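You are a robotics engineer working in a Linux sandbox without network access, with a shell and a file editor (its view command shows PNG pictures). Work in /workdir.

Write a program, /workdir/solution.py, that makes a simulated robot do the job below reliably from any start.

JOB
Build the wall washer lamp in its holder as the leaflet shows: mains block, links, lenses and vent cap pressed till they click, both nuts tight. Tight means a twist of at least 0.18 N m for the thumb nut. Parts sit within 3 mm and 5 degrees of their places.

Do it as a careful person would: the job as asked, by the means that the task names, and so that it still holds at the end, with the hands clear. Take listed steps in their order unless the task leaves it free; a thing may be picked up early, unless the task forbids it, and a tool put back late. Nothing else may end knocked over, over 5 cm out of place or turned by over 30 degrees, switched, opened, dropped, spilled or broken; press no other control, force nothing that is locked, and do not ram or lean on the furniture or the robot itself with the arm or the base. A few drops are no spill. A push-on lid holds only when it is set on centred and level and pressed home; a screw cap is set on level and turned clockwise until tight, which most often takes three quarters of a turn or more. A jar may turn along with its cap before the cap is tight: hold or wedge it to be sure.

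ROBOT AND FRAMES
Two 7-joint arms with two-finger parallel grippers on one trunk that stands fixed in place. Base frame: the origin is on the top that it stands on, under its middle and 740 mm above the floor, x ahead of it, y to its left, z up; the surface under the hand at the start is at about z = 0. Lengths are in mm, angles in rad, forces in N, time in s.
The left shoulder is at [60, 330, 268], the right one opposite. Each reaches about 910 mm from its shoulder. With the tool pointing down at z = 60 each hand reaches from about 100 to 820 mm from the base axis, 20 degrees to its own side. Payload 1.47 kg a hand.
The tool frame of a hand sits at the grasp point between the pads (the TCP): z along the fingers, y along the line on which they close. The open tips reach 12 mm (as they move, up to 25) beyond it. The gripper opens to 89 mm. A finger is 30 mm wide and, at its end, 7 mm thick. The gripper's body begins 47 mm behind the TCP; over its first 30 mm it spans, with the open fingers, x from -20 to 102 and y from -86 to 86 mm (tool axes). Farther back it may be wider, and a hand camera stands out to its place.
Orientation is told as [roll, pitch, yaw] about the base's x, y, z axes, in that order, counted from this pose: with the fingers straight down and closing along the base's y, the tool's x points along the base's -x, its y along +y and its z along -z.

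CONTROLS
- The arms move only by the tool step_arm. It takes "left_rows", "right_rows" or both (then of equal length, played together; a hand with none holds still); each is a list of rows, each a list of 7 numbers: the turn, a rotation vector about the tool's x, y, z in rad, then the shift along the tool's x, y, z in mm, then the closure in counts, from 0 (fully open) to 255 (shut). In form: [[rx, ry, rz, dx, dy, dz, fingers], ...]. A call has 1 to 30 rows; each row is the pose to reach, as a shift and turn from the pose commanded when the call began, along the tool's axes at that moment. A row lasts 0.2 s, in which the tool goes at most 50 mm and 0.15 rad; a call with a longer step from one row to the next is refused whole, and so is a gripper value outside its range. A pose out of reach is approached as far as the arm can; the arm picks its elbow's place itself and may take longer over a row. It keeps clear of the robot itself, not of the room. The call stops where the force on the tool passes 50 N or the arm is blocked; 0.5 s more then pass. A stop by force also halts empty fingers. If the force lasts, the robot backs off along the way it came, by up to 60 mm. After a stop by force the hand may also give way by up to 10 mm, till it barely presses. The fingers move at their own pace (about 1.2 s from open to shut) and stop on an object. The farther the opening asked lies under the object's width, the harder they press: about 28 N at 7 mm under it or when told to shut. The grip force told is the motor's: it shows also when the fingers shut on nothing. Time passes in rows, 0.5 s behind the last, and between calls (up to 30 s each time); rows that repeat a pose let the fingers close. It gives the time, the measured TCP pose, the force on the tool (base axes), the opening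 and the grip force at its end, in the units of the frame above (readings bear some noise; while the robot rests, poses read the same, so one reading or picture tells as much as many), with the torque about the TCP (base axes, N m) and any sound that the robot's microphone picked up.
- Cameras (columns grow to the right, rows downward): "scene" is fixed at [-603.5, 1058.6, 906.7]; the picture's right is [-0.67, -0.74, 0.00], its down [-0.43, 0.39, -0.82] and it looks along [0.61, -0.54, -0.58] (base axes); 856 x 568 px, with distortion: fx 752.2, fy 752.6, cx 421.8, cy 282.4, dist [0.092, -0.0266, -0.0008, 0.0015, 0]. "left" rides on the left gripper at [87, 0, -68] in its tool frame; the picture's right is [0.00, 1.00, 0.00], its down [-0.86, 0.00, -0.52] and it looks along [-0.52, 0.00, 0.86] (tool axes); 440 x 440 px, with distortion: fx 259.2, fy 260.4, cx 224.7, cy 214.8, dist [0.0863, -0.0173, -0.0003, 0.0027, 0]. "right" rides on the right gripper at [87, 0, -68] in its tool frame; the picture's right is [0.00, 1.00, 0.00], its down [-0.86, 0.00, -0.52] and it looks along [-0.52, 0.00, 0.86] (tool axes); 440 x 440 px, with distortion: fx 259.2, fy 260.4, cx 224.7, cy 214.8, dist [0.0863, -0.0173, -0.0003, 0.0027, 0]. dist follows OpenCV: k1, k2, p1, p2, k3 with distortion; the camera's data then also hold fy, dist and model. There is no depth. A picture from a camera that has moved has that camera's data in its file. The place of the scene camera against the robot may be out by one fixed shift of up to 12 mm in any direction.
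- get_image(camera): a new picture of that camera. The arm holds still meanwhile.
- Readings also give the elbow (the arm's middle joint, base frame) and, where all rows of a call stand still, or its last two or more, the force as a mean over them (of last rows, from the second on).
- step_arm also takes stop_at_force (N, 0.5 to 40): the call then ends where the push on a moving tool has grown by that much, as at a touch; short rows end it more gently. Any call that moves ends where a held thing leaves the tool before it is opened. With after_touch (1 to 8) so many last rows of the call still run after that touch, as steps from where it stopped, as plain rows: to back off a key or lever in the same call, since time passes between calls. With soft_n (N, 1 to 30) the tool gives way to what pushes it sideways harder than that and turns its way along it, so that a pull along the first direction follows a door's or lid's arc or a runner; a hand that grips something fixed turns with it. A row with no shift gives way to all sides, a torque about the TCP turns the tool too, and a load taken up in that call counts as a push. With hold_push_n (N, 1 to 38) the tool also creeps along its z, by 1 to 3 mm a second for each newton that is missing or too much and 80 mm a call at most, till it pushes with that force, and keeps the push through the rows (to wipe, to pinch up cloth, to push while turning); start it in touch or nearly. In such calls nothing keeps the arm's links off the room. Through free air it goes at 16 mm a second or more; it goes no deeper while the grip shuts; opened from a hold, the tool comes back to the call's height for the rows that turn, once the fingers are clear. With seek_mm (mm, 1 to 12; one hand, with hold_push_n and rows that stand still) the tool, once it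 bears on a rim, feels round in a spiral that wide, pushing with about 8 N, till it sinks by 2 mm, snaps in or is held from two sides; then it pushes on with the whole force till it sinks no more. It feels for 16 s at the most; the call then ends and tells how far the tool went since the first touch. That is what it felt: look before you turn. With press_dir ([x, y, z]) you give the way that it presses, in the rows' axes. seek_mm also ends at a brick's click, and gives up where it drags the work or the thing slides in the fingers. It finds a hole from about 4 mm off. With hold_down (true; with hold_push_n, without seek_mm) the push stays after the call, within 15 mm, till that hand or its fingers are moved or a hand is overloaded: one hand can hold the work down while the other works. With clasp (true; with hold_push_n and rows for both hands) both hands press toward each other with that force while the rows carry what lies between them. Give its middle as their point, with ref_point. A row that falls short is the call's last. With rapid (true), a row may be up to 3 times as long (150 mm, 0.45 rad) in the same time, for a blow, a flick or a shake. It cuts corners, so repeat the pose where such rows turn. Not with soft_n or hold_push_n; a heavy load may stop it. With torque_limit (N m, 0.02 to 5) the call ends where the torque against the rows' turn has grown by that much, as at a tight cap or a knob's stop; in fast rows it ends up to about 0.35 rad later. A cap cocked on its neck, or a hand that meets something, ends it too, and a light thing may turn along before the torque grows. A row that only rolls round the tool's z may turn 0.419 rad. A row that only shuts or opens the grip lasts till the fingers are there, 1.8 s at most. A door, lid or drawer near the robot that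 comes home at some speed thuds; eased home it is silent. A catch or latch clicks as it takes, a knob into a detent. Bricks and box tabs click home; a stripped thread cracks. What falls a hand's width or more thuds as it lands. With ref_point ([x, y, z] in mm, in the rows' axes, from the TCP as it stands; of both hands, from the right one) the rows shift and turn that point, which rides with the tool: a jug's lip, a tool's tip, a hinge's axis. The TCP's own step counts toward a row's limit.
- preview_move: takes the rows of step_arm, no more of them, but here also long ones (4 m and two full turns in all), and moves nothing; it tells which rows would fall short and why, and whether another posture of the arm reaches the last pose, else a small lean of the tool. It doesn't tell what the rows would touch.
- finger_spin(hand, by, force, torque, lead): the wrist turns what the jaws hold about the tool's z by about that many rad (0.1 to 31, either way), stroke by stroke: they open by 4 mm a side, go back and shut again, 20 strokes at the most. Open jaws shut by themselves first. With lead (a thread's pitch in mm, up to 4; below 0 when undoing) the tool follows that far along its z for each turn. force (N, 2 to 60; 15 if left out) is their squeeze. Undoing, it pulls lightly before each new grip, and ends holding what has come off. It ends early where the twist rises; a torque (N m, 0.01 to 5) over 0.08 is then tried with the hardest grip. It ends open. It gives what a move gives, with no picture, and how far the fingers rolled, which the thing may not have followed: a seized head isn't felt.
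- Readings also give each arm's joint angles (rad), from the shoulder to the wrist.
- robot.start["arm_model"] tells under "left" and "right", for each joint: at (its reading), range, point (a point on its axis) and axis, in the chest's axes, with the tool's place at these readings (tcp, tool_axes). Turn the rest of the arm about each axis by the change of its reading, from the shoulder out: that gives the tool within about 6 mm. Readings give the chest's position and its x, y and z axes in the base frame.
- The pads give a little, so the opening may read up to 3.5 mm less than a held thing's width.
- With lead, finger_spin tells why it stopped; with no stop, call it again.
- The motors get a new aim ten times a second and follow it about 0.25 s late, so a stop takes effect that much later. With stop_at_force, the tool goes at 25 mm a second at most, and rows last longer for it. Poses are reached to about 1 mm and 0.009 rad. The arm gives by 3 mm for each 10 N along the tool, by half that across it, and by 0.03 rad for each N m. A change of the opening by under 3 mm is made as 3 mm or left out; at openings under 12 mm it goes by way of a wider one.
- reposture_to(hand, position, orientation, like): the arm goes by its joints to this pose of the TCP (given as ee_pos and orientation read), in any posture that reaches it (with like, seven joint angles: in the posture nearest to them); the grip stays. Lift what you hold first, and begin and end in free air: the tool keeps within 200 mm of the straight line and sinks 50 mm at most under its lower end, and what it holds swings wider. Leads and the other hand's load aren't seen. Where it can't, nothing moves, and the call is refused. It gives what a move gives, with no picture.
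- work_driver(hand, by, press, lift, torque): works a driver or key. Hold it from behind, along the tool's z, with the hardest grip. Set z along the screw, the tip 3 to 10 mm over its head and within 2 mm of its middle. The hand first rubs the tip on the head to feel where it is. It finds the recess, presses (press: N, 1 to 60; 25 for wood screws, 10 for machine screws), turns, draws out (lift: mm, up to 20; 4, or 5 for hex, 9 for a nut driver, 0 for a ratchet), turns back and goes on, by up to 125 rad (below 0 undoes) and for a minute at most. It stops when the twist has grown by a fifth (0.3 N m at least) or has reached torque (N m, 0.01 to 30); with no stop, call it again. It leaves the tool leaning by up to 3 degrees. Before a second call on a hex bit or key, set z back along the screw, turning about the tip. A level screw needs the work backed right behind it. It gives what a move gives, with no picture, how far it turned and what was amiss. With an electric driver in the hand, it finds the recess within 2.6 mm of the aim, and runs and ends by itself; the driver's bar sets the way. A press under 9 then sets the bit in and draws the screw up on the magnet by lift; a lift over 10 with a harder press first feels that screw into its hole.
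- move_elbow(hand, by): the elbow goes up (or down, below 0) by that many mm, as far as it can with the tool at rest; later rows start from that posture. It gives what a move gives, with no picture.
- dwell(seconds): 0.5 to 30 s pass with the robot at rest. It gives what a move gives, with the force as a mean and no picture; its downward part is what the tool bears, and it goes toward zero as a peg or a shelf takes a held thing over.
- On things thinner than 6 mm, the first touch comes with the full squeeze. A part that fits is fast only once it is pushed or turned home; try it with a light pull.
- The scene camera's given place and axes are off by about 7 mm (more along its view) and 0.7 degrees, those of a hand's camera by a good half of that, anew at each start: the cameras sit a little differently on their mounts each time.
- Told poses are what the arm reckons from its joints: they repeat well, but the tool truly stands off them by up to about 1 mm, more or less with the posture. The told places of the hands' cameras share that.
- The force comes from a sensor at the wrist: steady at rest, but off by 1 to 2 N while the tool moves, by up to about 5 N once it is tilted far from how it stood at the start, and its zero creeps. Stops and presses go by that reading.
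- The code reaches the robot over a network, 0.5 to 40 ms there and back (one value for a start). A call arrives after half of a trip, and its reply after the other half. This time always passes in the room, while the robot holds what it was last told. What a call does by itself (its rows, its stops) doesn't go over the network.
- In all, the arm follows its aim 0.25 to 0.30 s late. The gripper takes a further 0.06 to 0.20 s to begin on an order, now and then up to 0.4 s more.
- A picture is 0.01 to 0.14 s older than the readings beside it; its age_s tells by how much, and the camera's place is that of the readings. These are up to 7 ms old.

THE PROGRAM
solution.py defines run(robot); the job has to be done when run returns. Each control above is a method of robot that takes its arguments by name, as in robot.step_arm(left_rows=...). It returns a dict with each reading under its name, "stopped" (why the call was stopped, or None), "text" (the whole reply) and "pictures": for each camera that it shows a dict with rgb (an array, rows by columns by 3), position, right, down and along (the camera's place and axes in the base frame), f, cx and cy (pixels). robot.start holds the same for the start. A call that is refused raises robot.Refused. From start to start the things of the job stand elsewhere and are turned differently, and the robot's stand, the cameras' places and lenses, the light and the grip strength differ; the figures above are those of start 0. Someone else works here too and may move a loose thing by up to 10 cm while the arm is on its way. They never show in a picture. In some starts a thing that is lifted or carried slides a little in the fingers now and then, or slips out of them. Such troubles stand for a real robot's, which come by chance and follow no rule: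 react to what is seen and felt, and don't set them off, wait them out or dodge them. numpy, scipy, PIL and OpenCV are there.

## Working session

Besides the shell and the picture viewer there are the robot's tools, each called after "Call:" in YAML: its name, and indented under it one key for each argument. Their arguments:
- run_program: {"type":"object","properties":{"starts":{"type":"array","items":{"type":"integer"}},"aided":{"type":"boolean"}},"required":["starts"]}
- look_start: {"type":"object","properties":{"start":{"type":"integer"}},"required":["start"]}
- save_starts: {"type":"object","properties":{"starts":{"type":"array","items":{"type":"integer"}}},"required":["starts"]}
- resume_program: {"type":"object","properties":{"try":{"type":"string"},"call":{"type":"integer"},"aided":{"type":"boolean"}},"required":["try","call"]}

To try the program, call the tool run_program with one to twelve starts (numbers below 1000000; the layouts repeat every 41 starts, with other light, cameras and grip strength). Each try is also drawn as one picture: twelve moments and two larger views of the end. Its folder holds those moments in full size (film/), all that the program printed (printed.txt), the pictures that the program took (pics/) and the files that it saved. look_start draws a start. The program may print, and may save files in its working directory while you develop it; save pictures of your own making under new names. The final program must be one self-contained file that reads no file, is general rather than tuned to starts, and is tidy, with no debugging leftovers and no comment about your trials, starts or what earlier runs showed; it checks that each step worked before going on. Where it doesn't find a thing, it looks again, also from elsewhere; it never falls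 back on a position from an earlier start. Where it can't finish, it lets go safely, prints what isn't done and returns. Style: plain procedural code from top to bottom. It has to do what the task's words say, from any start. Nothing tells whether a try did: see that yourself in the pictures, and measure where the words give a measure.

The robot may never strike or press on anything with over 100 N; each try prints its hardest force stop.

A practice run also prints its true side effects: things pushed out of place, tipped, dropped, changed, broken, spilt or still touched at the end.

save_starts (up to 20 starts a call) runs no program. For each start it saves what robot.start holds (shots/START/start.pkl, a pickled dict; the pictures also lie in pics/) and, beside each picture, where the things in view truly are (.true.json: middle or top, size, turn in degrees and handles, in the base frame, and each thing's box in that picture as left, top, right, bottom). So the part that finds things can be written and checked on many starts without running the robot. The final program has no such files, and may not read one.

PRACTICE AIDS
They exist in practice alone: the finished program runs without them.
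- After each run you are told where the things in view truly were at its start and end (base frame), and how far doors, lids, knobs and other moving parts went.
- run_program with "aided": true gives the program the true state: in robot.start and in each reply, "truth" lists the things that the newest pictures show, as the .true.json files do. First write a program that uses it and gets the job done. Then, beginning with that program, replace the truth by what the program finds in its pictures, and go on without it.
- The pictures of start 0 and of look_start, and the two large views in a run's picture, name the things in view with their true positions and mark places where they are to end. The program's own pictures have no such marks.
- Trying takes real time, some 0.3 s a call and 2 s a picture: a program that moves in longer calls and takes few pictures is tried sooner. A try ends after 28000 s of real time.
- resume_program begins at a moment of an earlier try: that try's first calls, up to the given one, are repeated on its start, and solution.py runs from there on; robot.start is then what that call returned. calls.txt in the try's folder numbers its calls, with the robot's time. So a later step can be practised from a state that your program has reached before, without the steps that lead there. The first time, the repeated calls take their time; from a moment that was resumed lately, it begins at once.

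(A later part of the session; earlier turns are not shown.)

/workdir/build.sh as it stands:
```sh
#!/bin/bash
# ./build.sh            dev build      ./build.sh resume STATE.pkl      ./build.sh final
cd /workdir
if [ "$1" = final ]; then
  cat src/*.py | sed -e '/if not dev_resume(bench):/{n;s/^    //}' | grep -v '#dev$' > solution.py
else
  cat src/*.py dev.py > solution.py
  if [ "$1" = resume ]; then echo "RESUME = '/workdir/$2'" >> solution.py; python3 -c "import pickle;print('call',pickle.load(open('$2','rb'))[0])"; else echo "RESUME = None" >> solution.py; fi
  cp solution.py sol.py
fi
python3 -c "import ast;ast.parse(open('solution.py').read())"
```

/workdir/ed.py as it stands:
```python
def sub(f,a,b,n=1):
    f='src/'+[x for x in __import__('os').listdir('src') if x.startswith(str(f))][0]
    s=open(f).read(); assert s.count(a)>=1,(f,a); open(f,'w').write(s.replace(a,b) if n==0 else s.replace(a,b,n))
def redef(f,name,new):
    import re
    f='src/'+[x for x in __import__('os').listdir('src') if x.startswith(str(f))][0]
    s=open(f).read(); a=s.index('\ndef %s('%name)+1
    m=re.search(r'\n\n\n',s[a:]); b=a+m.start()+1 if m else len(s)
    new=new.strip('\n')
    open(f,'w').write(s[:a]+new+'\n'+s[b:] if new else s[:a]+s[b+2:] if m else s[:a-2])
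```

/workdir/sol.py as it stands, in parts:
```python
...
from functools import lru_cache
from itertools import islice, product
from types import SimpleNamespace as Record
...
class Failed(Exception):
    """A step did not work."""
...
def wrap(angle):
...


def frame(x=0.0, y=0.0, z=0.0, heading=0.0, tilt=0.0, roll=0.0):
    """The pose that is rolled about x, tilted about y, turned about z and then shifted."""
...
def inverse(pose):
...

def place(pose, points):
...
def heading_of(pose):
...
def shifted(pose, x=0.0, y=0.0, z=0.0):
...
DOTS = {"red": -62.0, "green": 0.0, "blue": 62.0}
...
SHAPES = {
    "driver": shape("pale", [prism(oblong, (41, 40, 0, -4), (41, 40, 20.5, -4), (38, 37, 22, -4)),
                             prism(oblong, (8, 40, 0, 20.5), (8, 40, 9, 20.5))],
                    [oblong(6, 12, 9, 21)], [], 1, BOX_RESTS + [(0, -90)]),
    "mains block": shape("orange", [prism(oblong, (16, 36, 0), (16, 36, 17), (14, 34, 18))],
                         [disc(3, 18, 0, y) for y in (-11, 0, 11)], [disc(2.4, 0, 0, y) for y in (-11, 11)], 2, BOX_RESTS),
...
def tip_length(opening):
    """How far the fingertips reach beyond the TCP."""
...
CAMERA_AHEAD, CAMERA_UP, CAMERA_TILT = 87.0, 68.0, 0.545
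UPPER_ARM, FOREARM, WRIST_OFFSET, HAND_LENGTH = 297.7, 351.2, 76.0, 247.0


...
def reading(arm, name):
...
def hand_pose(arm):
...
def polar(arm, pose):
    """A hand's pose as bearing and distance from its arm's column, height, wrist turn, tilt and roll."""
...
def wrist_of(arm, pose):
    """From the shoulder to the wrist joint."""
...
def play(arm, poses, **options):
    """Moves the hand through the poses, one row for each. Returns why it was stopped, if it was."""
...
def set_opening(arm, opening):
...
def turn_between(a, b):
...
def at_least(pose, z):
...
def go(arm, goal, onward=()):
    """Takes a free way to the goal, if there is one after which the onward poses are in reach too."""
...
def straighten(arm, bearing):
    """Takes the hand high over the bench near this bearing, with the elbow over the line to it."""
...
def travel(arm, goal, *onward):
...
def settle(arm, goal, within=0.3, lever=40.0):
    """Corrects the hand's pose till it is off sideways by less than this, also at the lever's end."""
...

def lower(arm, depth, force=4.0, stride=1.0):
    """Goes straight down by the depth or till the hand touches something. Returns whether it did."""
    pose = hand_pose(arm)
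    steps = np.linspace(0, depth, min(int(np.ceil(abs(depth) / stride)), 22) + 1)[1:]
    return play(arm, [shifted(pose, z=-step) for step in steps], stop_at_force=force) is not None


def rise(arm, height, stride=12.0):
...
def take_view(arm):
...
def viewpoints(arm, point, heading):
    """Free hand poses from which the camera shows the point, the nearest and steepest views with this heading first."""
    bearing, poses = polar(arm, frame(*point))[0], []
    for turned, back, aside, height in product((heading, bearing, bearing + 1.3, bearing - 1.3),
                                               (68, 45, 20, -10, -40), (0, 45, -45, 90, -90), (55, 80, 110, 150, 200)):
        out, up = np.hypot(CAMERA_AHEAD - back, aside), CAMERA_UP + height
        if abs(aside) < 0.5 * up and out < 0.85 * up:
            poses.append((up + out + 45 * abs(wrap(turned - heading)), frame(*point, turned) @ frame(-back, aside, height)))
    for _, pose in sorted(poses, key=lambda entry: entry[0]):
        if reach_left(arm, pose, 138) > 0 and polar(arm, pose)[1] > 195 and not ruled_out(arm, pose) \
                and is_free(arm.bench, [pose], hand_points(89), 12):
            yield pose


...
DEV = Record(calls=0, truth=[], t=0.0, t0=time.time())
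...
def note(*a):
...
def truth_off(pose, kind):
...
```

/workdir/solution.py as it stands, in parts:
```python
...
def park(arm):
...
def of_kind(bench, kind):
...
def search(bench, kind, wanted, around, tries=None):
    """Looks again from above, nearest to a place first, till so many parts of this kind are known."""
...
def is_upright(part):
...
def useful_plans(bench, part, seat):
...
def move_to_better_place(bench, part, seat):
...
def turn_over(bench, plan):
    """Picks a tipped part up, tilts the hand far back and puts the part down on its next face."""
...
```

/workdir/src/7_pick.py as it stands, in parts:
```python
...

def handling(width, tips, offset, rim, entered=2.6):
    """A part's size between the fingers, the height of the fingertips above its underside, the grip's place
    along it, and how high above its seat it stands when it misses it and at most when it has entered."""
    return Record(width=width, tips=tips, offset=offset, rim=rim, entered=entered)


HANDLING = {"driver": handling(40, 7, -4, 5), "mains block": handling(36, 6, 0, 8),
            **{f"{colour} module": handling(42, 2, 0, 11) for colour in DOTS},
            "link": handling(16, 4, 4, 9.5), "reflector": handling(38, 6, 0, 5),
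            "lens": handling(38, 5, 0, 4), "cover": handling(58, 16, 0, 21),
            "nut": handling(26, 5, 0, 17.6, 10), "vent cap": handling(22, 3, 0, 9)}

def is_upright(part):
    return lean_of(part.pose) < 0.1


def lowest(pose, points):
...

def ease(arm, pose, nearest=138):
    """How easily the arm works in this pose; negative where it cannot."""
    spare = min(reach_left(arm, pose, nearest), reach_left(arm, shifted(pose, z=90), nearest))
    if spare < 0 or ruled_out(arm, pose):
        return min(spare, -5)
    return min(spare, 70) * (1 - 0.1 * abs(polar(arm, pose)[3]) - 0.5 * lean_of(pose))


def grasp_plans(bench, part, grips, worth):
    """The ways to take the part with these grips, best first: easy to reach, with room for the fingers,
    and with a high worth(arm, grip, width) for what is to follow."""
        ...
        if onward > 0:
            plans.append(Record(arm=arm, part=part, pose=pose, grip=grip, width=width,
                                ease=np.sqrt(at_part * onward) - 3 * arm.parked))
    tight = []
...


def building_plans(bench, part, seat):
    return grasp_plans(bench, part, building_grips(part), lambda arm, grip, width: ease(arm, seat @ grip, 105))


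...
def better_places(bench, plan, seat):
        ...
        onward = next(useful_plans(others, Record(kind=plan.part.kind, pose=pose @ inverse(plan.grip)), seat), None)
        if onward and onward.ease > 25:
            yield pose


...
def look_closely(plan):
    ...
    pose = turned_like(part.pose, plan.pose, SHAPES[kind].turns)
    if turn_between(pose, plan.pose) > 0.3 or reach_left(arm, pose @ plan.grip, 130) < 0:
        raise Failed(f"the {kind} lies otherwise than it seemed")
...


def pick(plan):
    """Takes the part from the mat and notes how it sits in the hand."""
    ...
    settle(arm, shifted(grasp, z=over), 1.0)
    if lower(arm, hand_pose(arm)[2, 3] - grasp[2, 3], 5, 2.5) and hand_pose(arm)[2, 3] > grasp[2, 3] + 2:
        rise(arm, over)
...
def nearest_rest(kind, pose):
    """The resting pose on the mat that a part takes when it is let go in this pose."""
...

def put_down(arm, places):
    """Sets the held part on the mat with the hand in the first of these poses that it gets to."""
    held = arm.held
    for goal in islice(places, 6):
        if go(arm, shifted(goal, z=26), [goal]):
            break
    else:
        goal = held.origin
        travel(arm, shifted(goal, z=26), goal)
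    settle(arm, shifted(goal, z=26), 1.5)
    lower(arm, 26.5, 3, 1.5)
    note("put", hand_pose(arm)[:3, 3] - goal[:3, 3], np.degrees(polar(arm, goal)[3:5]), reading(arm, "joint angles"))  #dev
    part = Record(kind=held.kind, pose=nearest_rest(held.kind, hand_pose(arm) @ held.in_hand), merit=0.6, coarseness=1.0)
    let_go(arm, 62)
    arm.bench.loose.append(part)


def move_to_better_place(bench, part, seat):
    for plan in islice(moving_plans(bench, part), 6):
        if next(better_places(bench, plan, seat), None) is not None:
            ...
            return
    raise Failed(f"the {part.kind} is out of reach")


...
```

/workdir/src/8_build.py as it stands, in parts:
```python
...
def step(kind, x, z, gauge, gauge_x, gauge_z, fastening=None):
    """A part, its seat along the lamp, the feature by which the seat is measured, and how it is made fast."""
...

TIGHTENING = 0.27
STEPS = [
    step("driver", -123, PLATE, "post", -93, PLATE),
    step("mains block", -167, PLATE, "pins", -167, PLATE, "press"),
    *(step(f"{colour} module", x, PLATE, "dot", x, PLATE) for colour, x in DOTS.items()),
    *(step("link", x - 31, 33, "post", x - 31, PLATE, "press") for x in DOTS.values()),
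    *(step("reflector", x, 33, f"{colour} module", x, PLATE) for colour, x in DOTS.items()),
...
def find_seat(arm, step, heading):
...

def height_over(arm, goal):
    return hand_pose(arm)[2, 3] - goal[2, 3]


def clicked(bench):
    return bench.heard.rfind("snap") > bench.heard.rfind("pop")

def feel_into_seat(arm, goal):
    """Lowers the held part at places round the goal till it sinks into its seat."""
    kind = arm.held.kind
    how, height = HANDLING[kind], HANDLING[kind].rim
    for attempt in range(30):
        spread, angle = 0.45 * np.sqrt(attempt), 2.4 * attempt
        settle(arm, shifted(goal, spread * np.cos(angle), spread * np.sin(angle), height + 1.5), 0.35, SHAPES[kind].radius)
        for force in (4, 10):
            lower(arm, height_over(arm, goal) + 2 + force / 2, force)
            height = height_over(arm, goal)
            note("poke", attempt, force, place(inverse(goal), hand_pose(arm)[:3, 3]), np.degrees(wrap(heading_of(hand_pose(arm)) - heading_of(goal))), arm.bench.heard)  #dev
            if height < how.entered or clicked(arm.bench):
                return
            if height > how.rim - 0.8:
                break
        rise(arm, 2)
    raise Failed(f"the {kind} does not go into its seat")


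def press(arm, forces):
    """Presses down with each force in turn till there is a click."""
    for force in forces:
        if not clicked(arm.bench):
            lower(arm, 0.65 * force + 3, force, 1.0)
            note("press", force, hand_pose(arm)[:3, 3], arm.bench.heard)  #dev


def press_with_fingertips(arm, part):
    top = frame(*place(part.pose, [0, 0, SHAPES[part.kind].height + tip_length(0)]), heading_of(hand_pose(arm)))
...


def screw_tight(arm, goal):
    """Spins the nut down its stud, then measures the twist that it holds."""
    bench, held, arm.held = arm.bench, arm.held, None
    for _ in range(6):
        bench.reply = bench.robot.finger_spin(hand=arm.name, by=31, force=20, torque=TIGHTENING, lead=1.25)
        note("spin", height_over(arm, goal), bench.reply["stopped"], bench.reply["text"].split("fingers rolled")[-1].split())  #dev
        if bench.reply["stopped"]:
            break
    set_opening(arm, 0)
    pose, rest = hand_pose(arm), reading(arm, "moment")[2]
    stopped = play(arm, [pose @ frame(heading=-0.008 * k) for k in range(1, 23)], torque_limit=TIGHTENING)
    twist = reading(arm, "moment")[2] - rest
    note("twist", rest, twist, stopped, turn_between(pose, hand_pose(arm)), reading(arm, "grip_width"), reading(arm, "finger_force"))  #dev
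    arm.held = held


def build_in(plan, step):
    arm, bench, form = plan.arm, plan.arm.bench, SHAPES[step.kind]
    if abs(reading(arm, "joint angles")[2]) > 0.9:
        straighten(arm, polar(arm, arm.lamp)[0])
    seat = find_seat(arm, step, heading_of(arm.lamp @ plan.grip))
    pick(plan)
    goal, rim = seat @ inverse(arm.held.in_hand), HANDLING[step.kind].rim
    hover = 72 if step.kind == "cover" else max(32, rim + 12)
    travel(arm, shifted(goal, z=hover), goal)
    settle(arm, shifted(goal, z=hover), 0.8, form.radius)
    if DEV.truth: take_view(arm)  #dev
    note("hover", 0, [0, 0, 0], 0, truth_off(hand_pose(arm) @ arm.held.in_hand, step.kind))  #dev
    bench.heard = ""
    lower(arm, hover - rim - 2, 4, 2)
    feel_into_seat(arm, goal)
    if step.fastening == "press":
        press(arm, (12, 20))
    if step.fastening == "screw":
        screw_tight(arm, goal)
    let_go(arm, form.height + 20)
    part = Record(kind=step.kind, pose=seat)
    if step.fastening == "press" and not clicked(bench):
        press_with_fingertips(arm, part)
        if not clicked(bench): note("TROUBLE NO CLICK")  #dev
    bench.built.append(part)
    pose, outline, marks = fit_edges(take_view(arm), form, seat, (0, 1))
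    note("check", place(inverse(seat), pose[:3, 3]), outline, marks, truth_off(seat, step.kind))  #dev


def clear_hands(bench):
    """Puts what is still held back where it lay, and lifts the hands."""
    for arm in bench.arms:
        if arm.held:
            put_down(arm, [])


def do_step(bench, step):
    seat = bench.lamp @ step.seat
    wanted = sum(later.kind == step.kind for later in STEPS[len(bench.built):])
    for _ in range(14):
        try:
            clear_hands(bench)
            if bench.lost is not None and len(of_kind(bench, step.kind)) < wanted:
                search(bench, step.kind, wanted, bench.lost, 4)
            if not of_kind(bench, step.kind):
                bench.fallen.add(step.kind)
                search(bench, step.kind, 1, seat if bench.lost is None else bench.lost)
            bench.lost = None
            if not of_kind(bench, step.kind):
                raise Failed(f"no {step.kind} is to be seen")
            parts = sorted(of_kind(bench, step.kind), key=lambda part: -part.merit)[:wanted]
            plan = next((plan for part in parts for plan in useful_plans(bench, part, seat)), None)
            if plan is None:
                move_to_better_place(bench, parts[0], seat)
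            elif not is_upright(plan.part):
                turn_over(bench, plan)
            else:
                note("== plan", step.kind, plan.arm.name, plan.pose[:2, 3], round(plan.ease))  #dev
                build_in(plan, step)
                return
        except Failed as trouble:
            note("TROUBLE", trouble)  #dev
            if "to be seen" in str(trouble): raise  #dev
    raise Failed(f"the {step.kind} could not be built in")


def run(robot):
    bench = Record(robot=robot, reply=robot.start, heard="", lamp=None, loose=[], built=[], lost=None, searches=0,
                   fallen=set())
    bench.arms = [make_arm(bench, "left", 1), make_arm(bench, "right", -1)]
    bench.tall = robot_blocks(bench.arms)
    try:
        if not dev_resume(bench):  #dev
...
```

```bash
cd /workdir && cat > /tmp/e1.py <<'EOF'
from ed import *
sub(4,'UPPER_ARM, FOREARM, WRIST_OFFSET, HAND_LENGTH = 297.7, 351.2, 76.0, 247.0','UPPER_ARM, FOREARM, WRIST_OFFSET, HAND_LENGTH = 297.7, 351.2, 76.0, 247.0\nTIGHTEST_FOLD, EASY_FOLD = 92.0, 138.0')
redef(4,'reach_left','''
def reach_left(arm, pose, fold=TIGHTEST_FOLD):
    """About how many mm the arm has to spare in this pose; negative where it is out of reach, brings
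    the wrist nearer to the shoulder than the fold, or comes too near the mast or the other arm's column."""
    wrist = wrist_of(arm, pose)
    span = np.linalg.norm(wrist)
    tips, line = place(pose, [[0, 0, 0], [0, 0, HAND_LENGTH]])[:, :2] - arm.shoulder[:2]
    turn = wrap(heading_of(pose) - np.arctan2(tips[1], tips[0]))
    posts = np.array([[0, 0], arm.shoulder[:2] * [1, -1]]) - arm.shoulder[:2]
    apart = np.linalg.norm(posts - np.clip(posts @ line / (line @ line), 0, 1)[:, None] * line, axis=1) - [108, 195]
    return min(span - fold, 644 - span, np.hypot(*wrist[:2]) - 40, 150 * (2.45 - abs(turn)), *apart,
               np.linalg.norm(posts[1] - tips) - 160)
''')
sub(6,'(68, 45, 20, -10, -40), (0, 45, -45, 90, -90), (55, 80, 110, 150, 200)):','(68, 45, 20, -10, -40, -80, -125), (0, 45, -45, 90, -90, 130, -130),\n                                               (55, 80, 110, 150, 200, 260)):')
sub(6,'reach_left(arm, pose, 138)','reach_left(arm, pose, EASY_FOLD)',0)
sub(7,'def ease(arm, pose, nearest=138):','def ease(arm, pose, fold=EASY_FOLD):')
sub(7,'min(reach_left(arm, pose, nearest), reach_left(arm, shifted(pose, z=90), nearest))','min(reach_left(arm, pose, fold), reach_left(arm, shifted(pose, z=90), fold))')
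sub(7,'ease(arm, seat @ grip, 105))','ease(arm, seat @ grip, TIGHTEST_FOLD))')
sub(7,'reach_left(arm, pose @ plan.grip, 130) < 0','reach_left(arm, pose @ plan.grip, EASY_FOLD - 8) < 0')
sub(7,'grip=grip, width=width,\n','grip=grip, width=width, spare=at_part,\n')
sub(7,'if onward and onward.ease > 25:','if onward and onward.spare > 15 and onward.ease > 18:')
redef(7,'handling','''
def handling(width, tips, rim, entered, offset=0.0, probe=(0, 0)):
    """A part's size between the fingers, the height of the fingertips above its underside, how high above
    its seat it stands when it misses it and at most when it has entered, the grip's place along it, and
    the opening and the depth under its top at which the fingertips rest on it."""
    return Record(width=width, tips=tips, rim=rim, entered=entered, offset=offset, probe=probe)
''')
s=open('src/7_pick.py').read(); a=s.index('HANDLING = {'); b=s.index('\n\n\ndef is_upright')
open('src/7_pick.py','w').write(s[:a]+'''HANDLING = {"driver": handling(40, 7, 5, 3, offset=-4), "mains block": handling(36, 6, 8, 6),
            **{f"{colour} module": handling(42, 2, 11, 7, probe=(24, 5)) for colour in DOTS},
            "link": handling(16, 4, 9.5, 6.5, offset=4), "reflector": handling(38, 6, 5, 3.2, probe=(22, 0)),
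            "lens": handling(38, 5, 4, 2.8), "cover": handling(58, 16, 21, 10, probe=(36, 9.1)),
            "nut": handling(26, 5, 17.6, 12), "vent cap": handling(22, 3, 9, 5)}'''+s[b:])
redef(7,'put_down','''
def put_down(arm, places):
    """Sets the held part on the mat with the hand in the first of these poses that proves free,
    or else where it was taken from."""
    held = arm.held
    for goal in chain(islice(places, 6), [held.origin]):
        if go(arm, shifted(goal, z=26), [goal]):
            settle(arm, shifted(goal, z=26), 1.5)
            lower(arm, 26.5, 3, 1.5)
            note("put", hand_pose(arm)[:3, 3] - goal[:3, 3], np.degrees(polar(arm, goal)[3:5]), reading(arm, "joint angles"))  #dev
            if height_over(arm, goal) < 8 or goal is held.origin:
                break
            rise(arm, 26)
    else:
        raise Failed(f"the {arm.name} hand has no place to put the {held.kind} down")
    part = Record(kind=held.kind, pose=nearest_rest(held.kind, hand_pose(arm) @ held.in_hand), merit=0.6, coarseness=1.0)
    let_go(arm, 62)
    arm.bench.loose.append(part)
''')
sub(1,'from itertools import islice, product','from itertools import chain, islice, product')
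redef(8,'height_over','')
sub(4,'def lower(arm, depth','def height_over(arm, goal):\n    return hand_pose(arm)[2, 3] - goal[2, 3]\n\n\ndef lower(arm, depth')
sub(7,'if lower(arm, hand_pose(arm)[2, 3] - grasp[2, 3], 5, 2.5) and hand_pose(arm)[2, 3] > grasp[2, 3] + 2:','if lower(arm, height_over(arm, grasp), 5, 2.5) and height_over(arm, grasp) > 2:')
sub(7,'''    raise Failed(f"the {part.kind} is out of reach")''','''    bench.loose = [other for other in bench.loose if other is not part]
    bench.lost = part.pose
    raise Failed(f"the {part.kind} is out of reach")''')

redef(8,'feel_into_seat','''
def feel_into_seat(arm, goal):
    """Lowers the held part at places round the goal till it sinks into its seat."""
    kind = arm.held.kind
    how, jams = HANDLING[kind], 0
    if lower(arm, height_over(arm, goal) - how.rim - 2, 4, 2):
        rise(arm, 2)
    height = height_over(arm, goal) - 2
    for attempt in range(24):
        spread, angle = 0.45 * np.sqrt(attempt), 2.4 * attempt
        settle(arm, shifted(goal, spread * np.cos(angle), spread * np.sin(angle), height + 1.5), 0.35, SHAPES[kind].radius)
        for force, deep in ((4, 2.6), (10, how.entered)):
            lower(arm, height_over(arm, goal) + 2 + force / 2, force)
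            height = height_over(arm, goal)
            note("poke", attempt, force, place(inverse(goal), hand_pose(arm)[:3, 3]), np.degrees(wrap(heading_of(hand_pose(arm)) - heading_of(goal))), arm.bench.heard)  #dev
            if height < deep or clicked(arm.bench):
                return
            if height > how.rim - 0.8:
                break
        rise(arm, 2)
        jams += height < how.rim - 3
        if jams == 4:
            break
    rise(arm, how.rim + 10, 3)
    raise Failed(f"the {kind} does not go into its seat")
''')
redef(8,'press_with_fingertips','''
def feel_top(arm, part):
    """Rests the fingertips on a part that has just been let go. Returns how far it stands above its seat."""
    opening, depth = HANDLING[part.kind].probe
    top = place(part.pose, [0, 0, SHAPES[part.kind].height - depth + tip_length(opening)])
    goal = frame(*top, heading_of(hand_pose(arm)))
    set_opening(arm, opening)
    lower(arm, height_over(arm, goal) - 8, 3, 2.5)
    lower(arm, height_over(arm, goal) + 5, 3)
    note("top", part.kind, place(inverse(goal), hand_pose(arm)[:3, 3]))  #dev
    return height_over(arm, goal)
''')
redef(8,'screw_tight','''
def screw_tight(arm, goal):
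    """Spins the nut down its stud. Returns whether it then holds the tightening twist without turning."""
    bench, arm.held = arm.bench, None
    for _ in range(7):
        bench.reply = bench.robot.finger_spin(hand=arm.name, by=31, force=20, torque=TIGHTENING, lead=PITCH)
        note("spin", height_over(arm, goal), bench.reply["stopped"], bench.reply["text"].split("fingers rolled")[-1].split())  #dev
        stopped, arm.opening = bench.reply["stopped"], reading(arm, "grip_width")
        if height_over(arm, goal) < 1:
            rise(arm, 2 - height_over(arm, goal))
        if stopped:
            set_opening(arm, 0)
            pose = hand_pose(arm)
            stopped = play(arm, [pose @ frame(heading=-0.008 * k) for k in range(1, 23)], torque_limit=TIGHTENING)
            note("twist", stopped, turn_between(pose, hand_pose(arm)), reading(arm, "grip_width"), reading(arm, "finger_force"))  #dev
            if stopped and "torque" in stopped:
                return True
    return False


def take_back(arm, held, grasp, fastening):
    """Grips a part that does not seem to sit right and lifts it off, unless it is a push fit
    that withstands a light pull. Returns whether the part came off."""
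    bench = arm.bench
    set_opening(arm, held.width + 12)
    settle(arm, at_least(grasp, hand_pose(arm)[2, 3]), 0.6)
    lower(arm, height_over(arm, grasp), 5, 2.5)
    for _ in range(4 * (fastening == "screw")):
        bench.reply = bench.robot.finger_spin(hand=arm.name, by=-31, force=20, torque=3 * TIGHTENING, lead=-PITCH)
        note("undo", height_over(arm, grasp), bench.reply["stopped"], bench.reply["text"].split("fingers rolled")[-1].split(), reading(arm, "grip_width"))  #dev
        if bench.reply["stopped"]:
            break
    set_opening(arm, held.width - 9)
    arm.held = held
    if lower(arm, -6, 4, 0.5) and fastening == "press":
        let_go(arm, 40)
        return False
    rise(arm, HANDLING[held.kind].rim + 10, 3)
    return True
''')
redef(8,'build_in','''
def build_in(plan, step):
    """Picks the part, sets it in its seat, makes it fast and checks by click, twist and height that it is home."""
    arm, bench, form = plan.arm, plan.arm.bench, SHAPES[step.kind]
    if abs(reading(arm, "joint angles")[2]) > 0.9:
        straighten(arm, polar(arm, arm.lamp)[0])
    part = Record(kind=step.kind, pose=find_seat(arm, step, heading_of(arm.lamp @ plan.grip)))
    pick(plan)
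    held, goal = arm.held, part.pose @ inverse(arm.held.in_hand)
    hover = shifted(goal, z=72 if step.kind == "cover" else max(32, HANDLING[step.kind].rim + 12))
    travel(arm, hover, goal)
    settle(arm, hover, 0.8, form.radius)
    if DEV.truth: take_view(arm)  #dev
    note("hover", 0, [0, 0, 0], 0, truth_off(hand_pose(arm) @ arm.held.in_hand, step.kind))  #dev
    bench.heard = ""
    feel_into_seat(arm, goal)
    if step.fastening == "press":
        press(arm, (12, 20))
    tight = step.fastening != "screw" or screw_tight(arm, goal)
    grasp = hand_pose(arm)
    let_go(arm, held, form.height + 12)
    home = clicked(bench)
    if not home:
        high = feel_top(arm, part)
        if step.fastening == "press" and high < 3.5:
            press(arm, (24, 32, 40, 40))
        home = clicked(bench) if step.fastening == "press" else tight and abs(high) < 2.6
        rise(arm, 18)
    if not home and take_back(arm, held, grasp, step.fastening):
        bench.fallen.add(step.kind)
        raise Failed(f"the {step.kind} did not go home")
    bench.built.append(part)
    if DEV.truth: take_view(arm)  #dev
    note("check", step.kind, home, truth_off(part.pose, step.kind))  #dev
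''')
redef(7,'let_go','''
def let_go(arm, held, height):
    """Opens the fingers a little and lifts them off the part."""
    arm.held = None
    set_opening(arm, held.width + 9)
    rise(arm, height)
''')
sub(7,'let_go(arm, 62)','let_go(arm, held, 62)')
sub(8,'let_go(arm, 40)','let_go(arm, held, 40)')
sub(8,'TIGHTENING = 0.27','TIGHTENING, PITCH = 0.27, 1.25')
EOF
python3 /tmp/e1.py && sed -n '/^def clear_hands/,$p' src/8_build.py | head -5
```

```text
def clear_hands(bench):
    """Puts what is still held back where it lay, and lifts the hands."""
    for arm in bench.arms:
        if arm.held:
            put_down(arm, [])
```

```bash
cd /workdir && cat > /tmp/e2.py <<'EOF'
from ed import *
sub(8,'''    lower(arm, height_over(arm, goal) - 8, 3, 2.5)
    lower(arm, height_over(arm, goal) + 5, 3)
''','''    if not lower(arm, height_over(arm, goal) - 7, 4, 2.5):
        lower(arm, height_over(arm, goal) + 6, 4)
''')
redef(8,'clear_hands','''
def clear_hands(bench):
    """Puts what is still held back where it lay."""
    for arm in bench.arms:
        if arm.held:
            put_down(arm, [])


def parts_for(bench, step):
    """The loose parts that can serve for a step, which are searched for where some are missing."""
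    wanted = sum(later.kind == step.kind for later in STEPS[len(bench.built):])
    around, lost, bench.lost = bench.lamp @ step.seat, bench.lost, None
    if lost is not None and len(of_kind(bench, step.kind)) < wanted:
        around = lost
        search(bench, step.kind, wanted, around, 4)
    for _ in range(2):
        if not of_kind(bench, step.kind):
            bench.fallen.add(step.kind)
            search(bench, step.kind, 1, around)
    return sorted(of_kind(bench, step.kind), key=lambda part: -part.merit)[:wanted]
''')
redef(8,'do_step','''
def do_step(bench, step):
    """Builds in the step's part, after moving it or turning it over if need be, and starts anew after a mishap."""
    seat, trouble = bench.lamp @ step.seat, f"the {step.kind} does not come to lie within reach"
    for _ in range(16):
        try:
            clear_hands(bench)
            parts = parts_for(bench, step)
            if not parts:
                trouble = f"no {step.kind} is to be seen"
                break
            plan = next((plan for part in parts for plan in useful_plans(bench, part, seat)), None)
            if plan is None:
                move_to_better_place(bench, parts[0], seat)
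            elif not is_upright(plan.part):
                turn_over(bench, plan)
            else:
                note("== plan", step.kind, plan.arm.name, plan.pose[:2, 3], round(plan.ease))  #dev
                build_in(plan, step)
                return
        except (Failed, bench.robot.Refused) as mishap:
            trouble = str(mishap)
            note("TROUBLE", trouble)  #dev
    raise Failed(trouble)


def withdraw(bench):
    """Puts down what is still held and takes the hands well clear of the bench."""
    for arm in sorted(bench.arms, key=lambda arm: arm.parked):
        try:
            if arm.held:
                put_down(arm, [])
            park(arm)
        except (Failed, bench.robot.Refused) as mishap:
            print(f"The {arm.name} hand could not withdraw: {mishap}.")
''')
s=open('src/8_build.py').read()
a=s.index('        for arm in bench.arms:\n            park(arm)\n    except Failed')
open('src/8_build.py','w').write(s[:a]+'''        print("The lamp is built.")
    except (Failed, robot.Refused) as trouble:
        print(f"Stopped: {trouble}. Not built in: {', '.join(step.kind for step in STEPS[len(bench.built):])}.")
        note("TROUBLE FINAL", trouble)  #dev
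    withdraw(bench)
''')
EOF
python3 /tmp/e2.py && ./build.sh && python3 -m pyflakes solution.py 2>/dev/null | head
```

```text
(no output)
```

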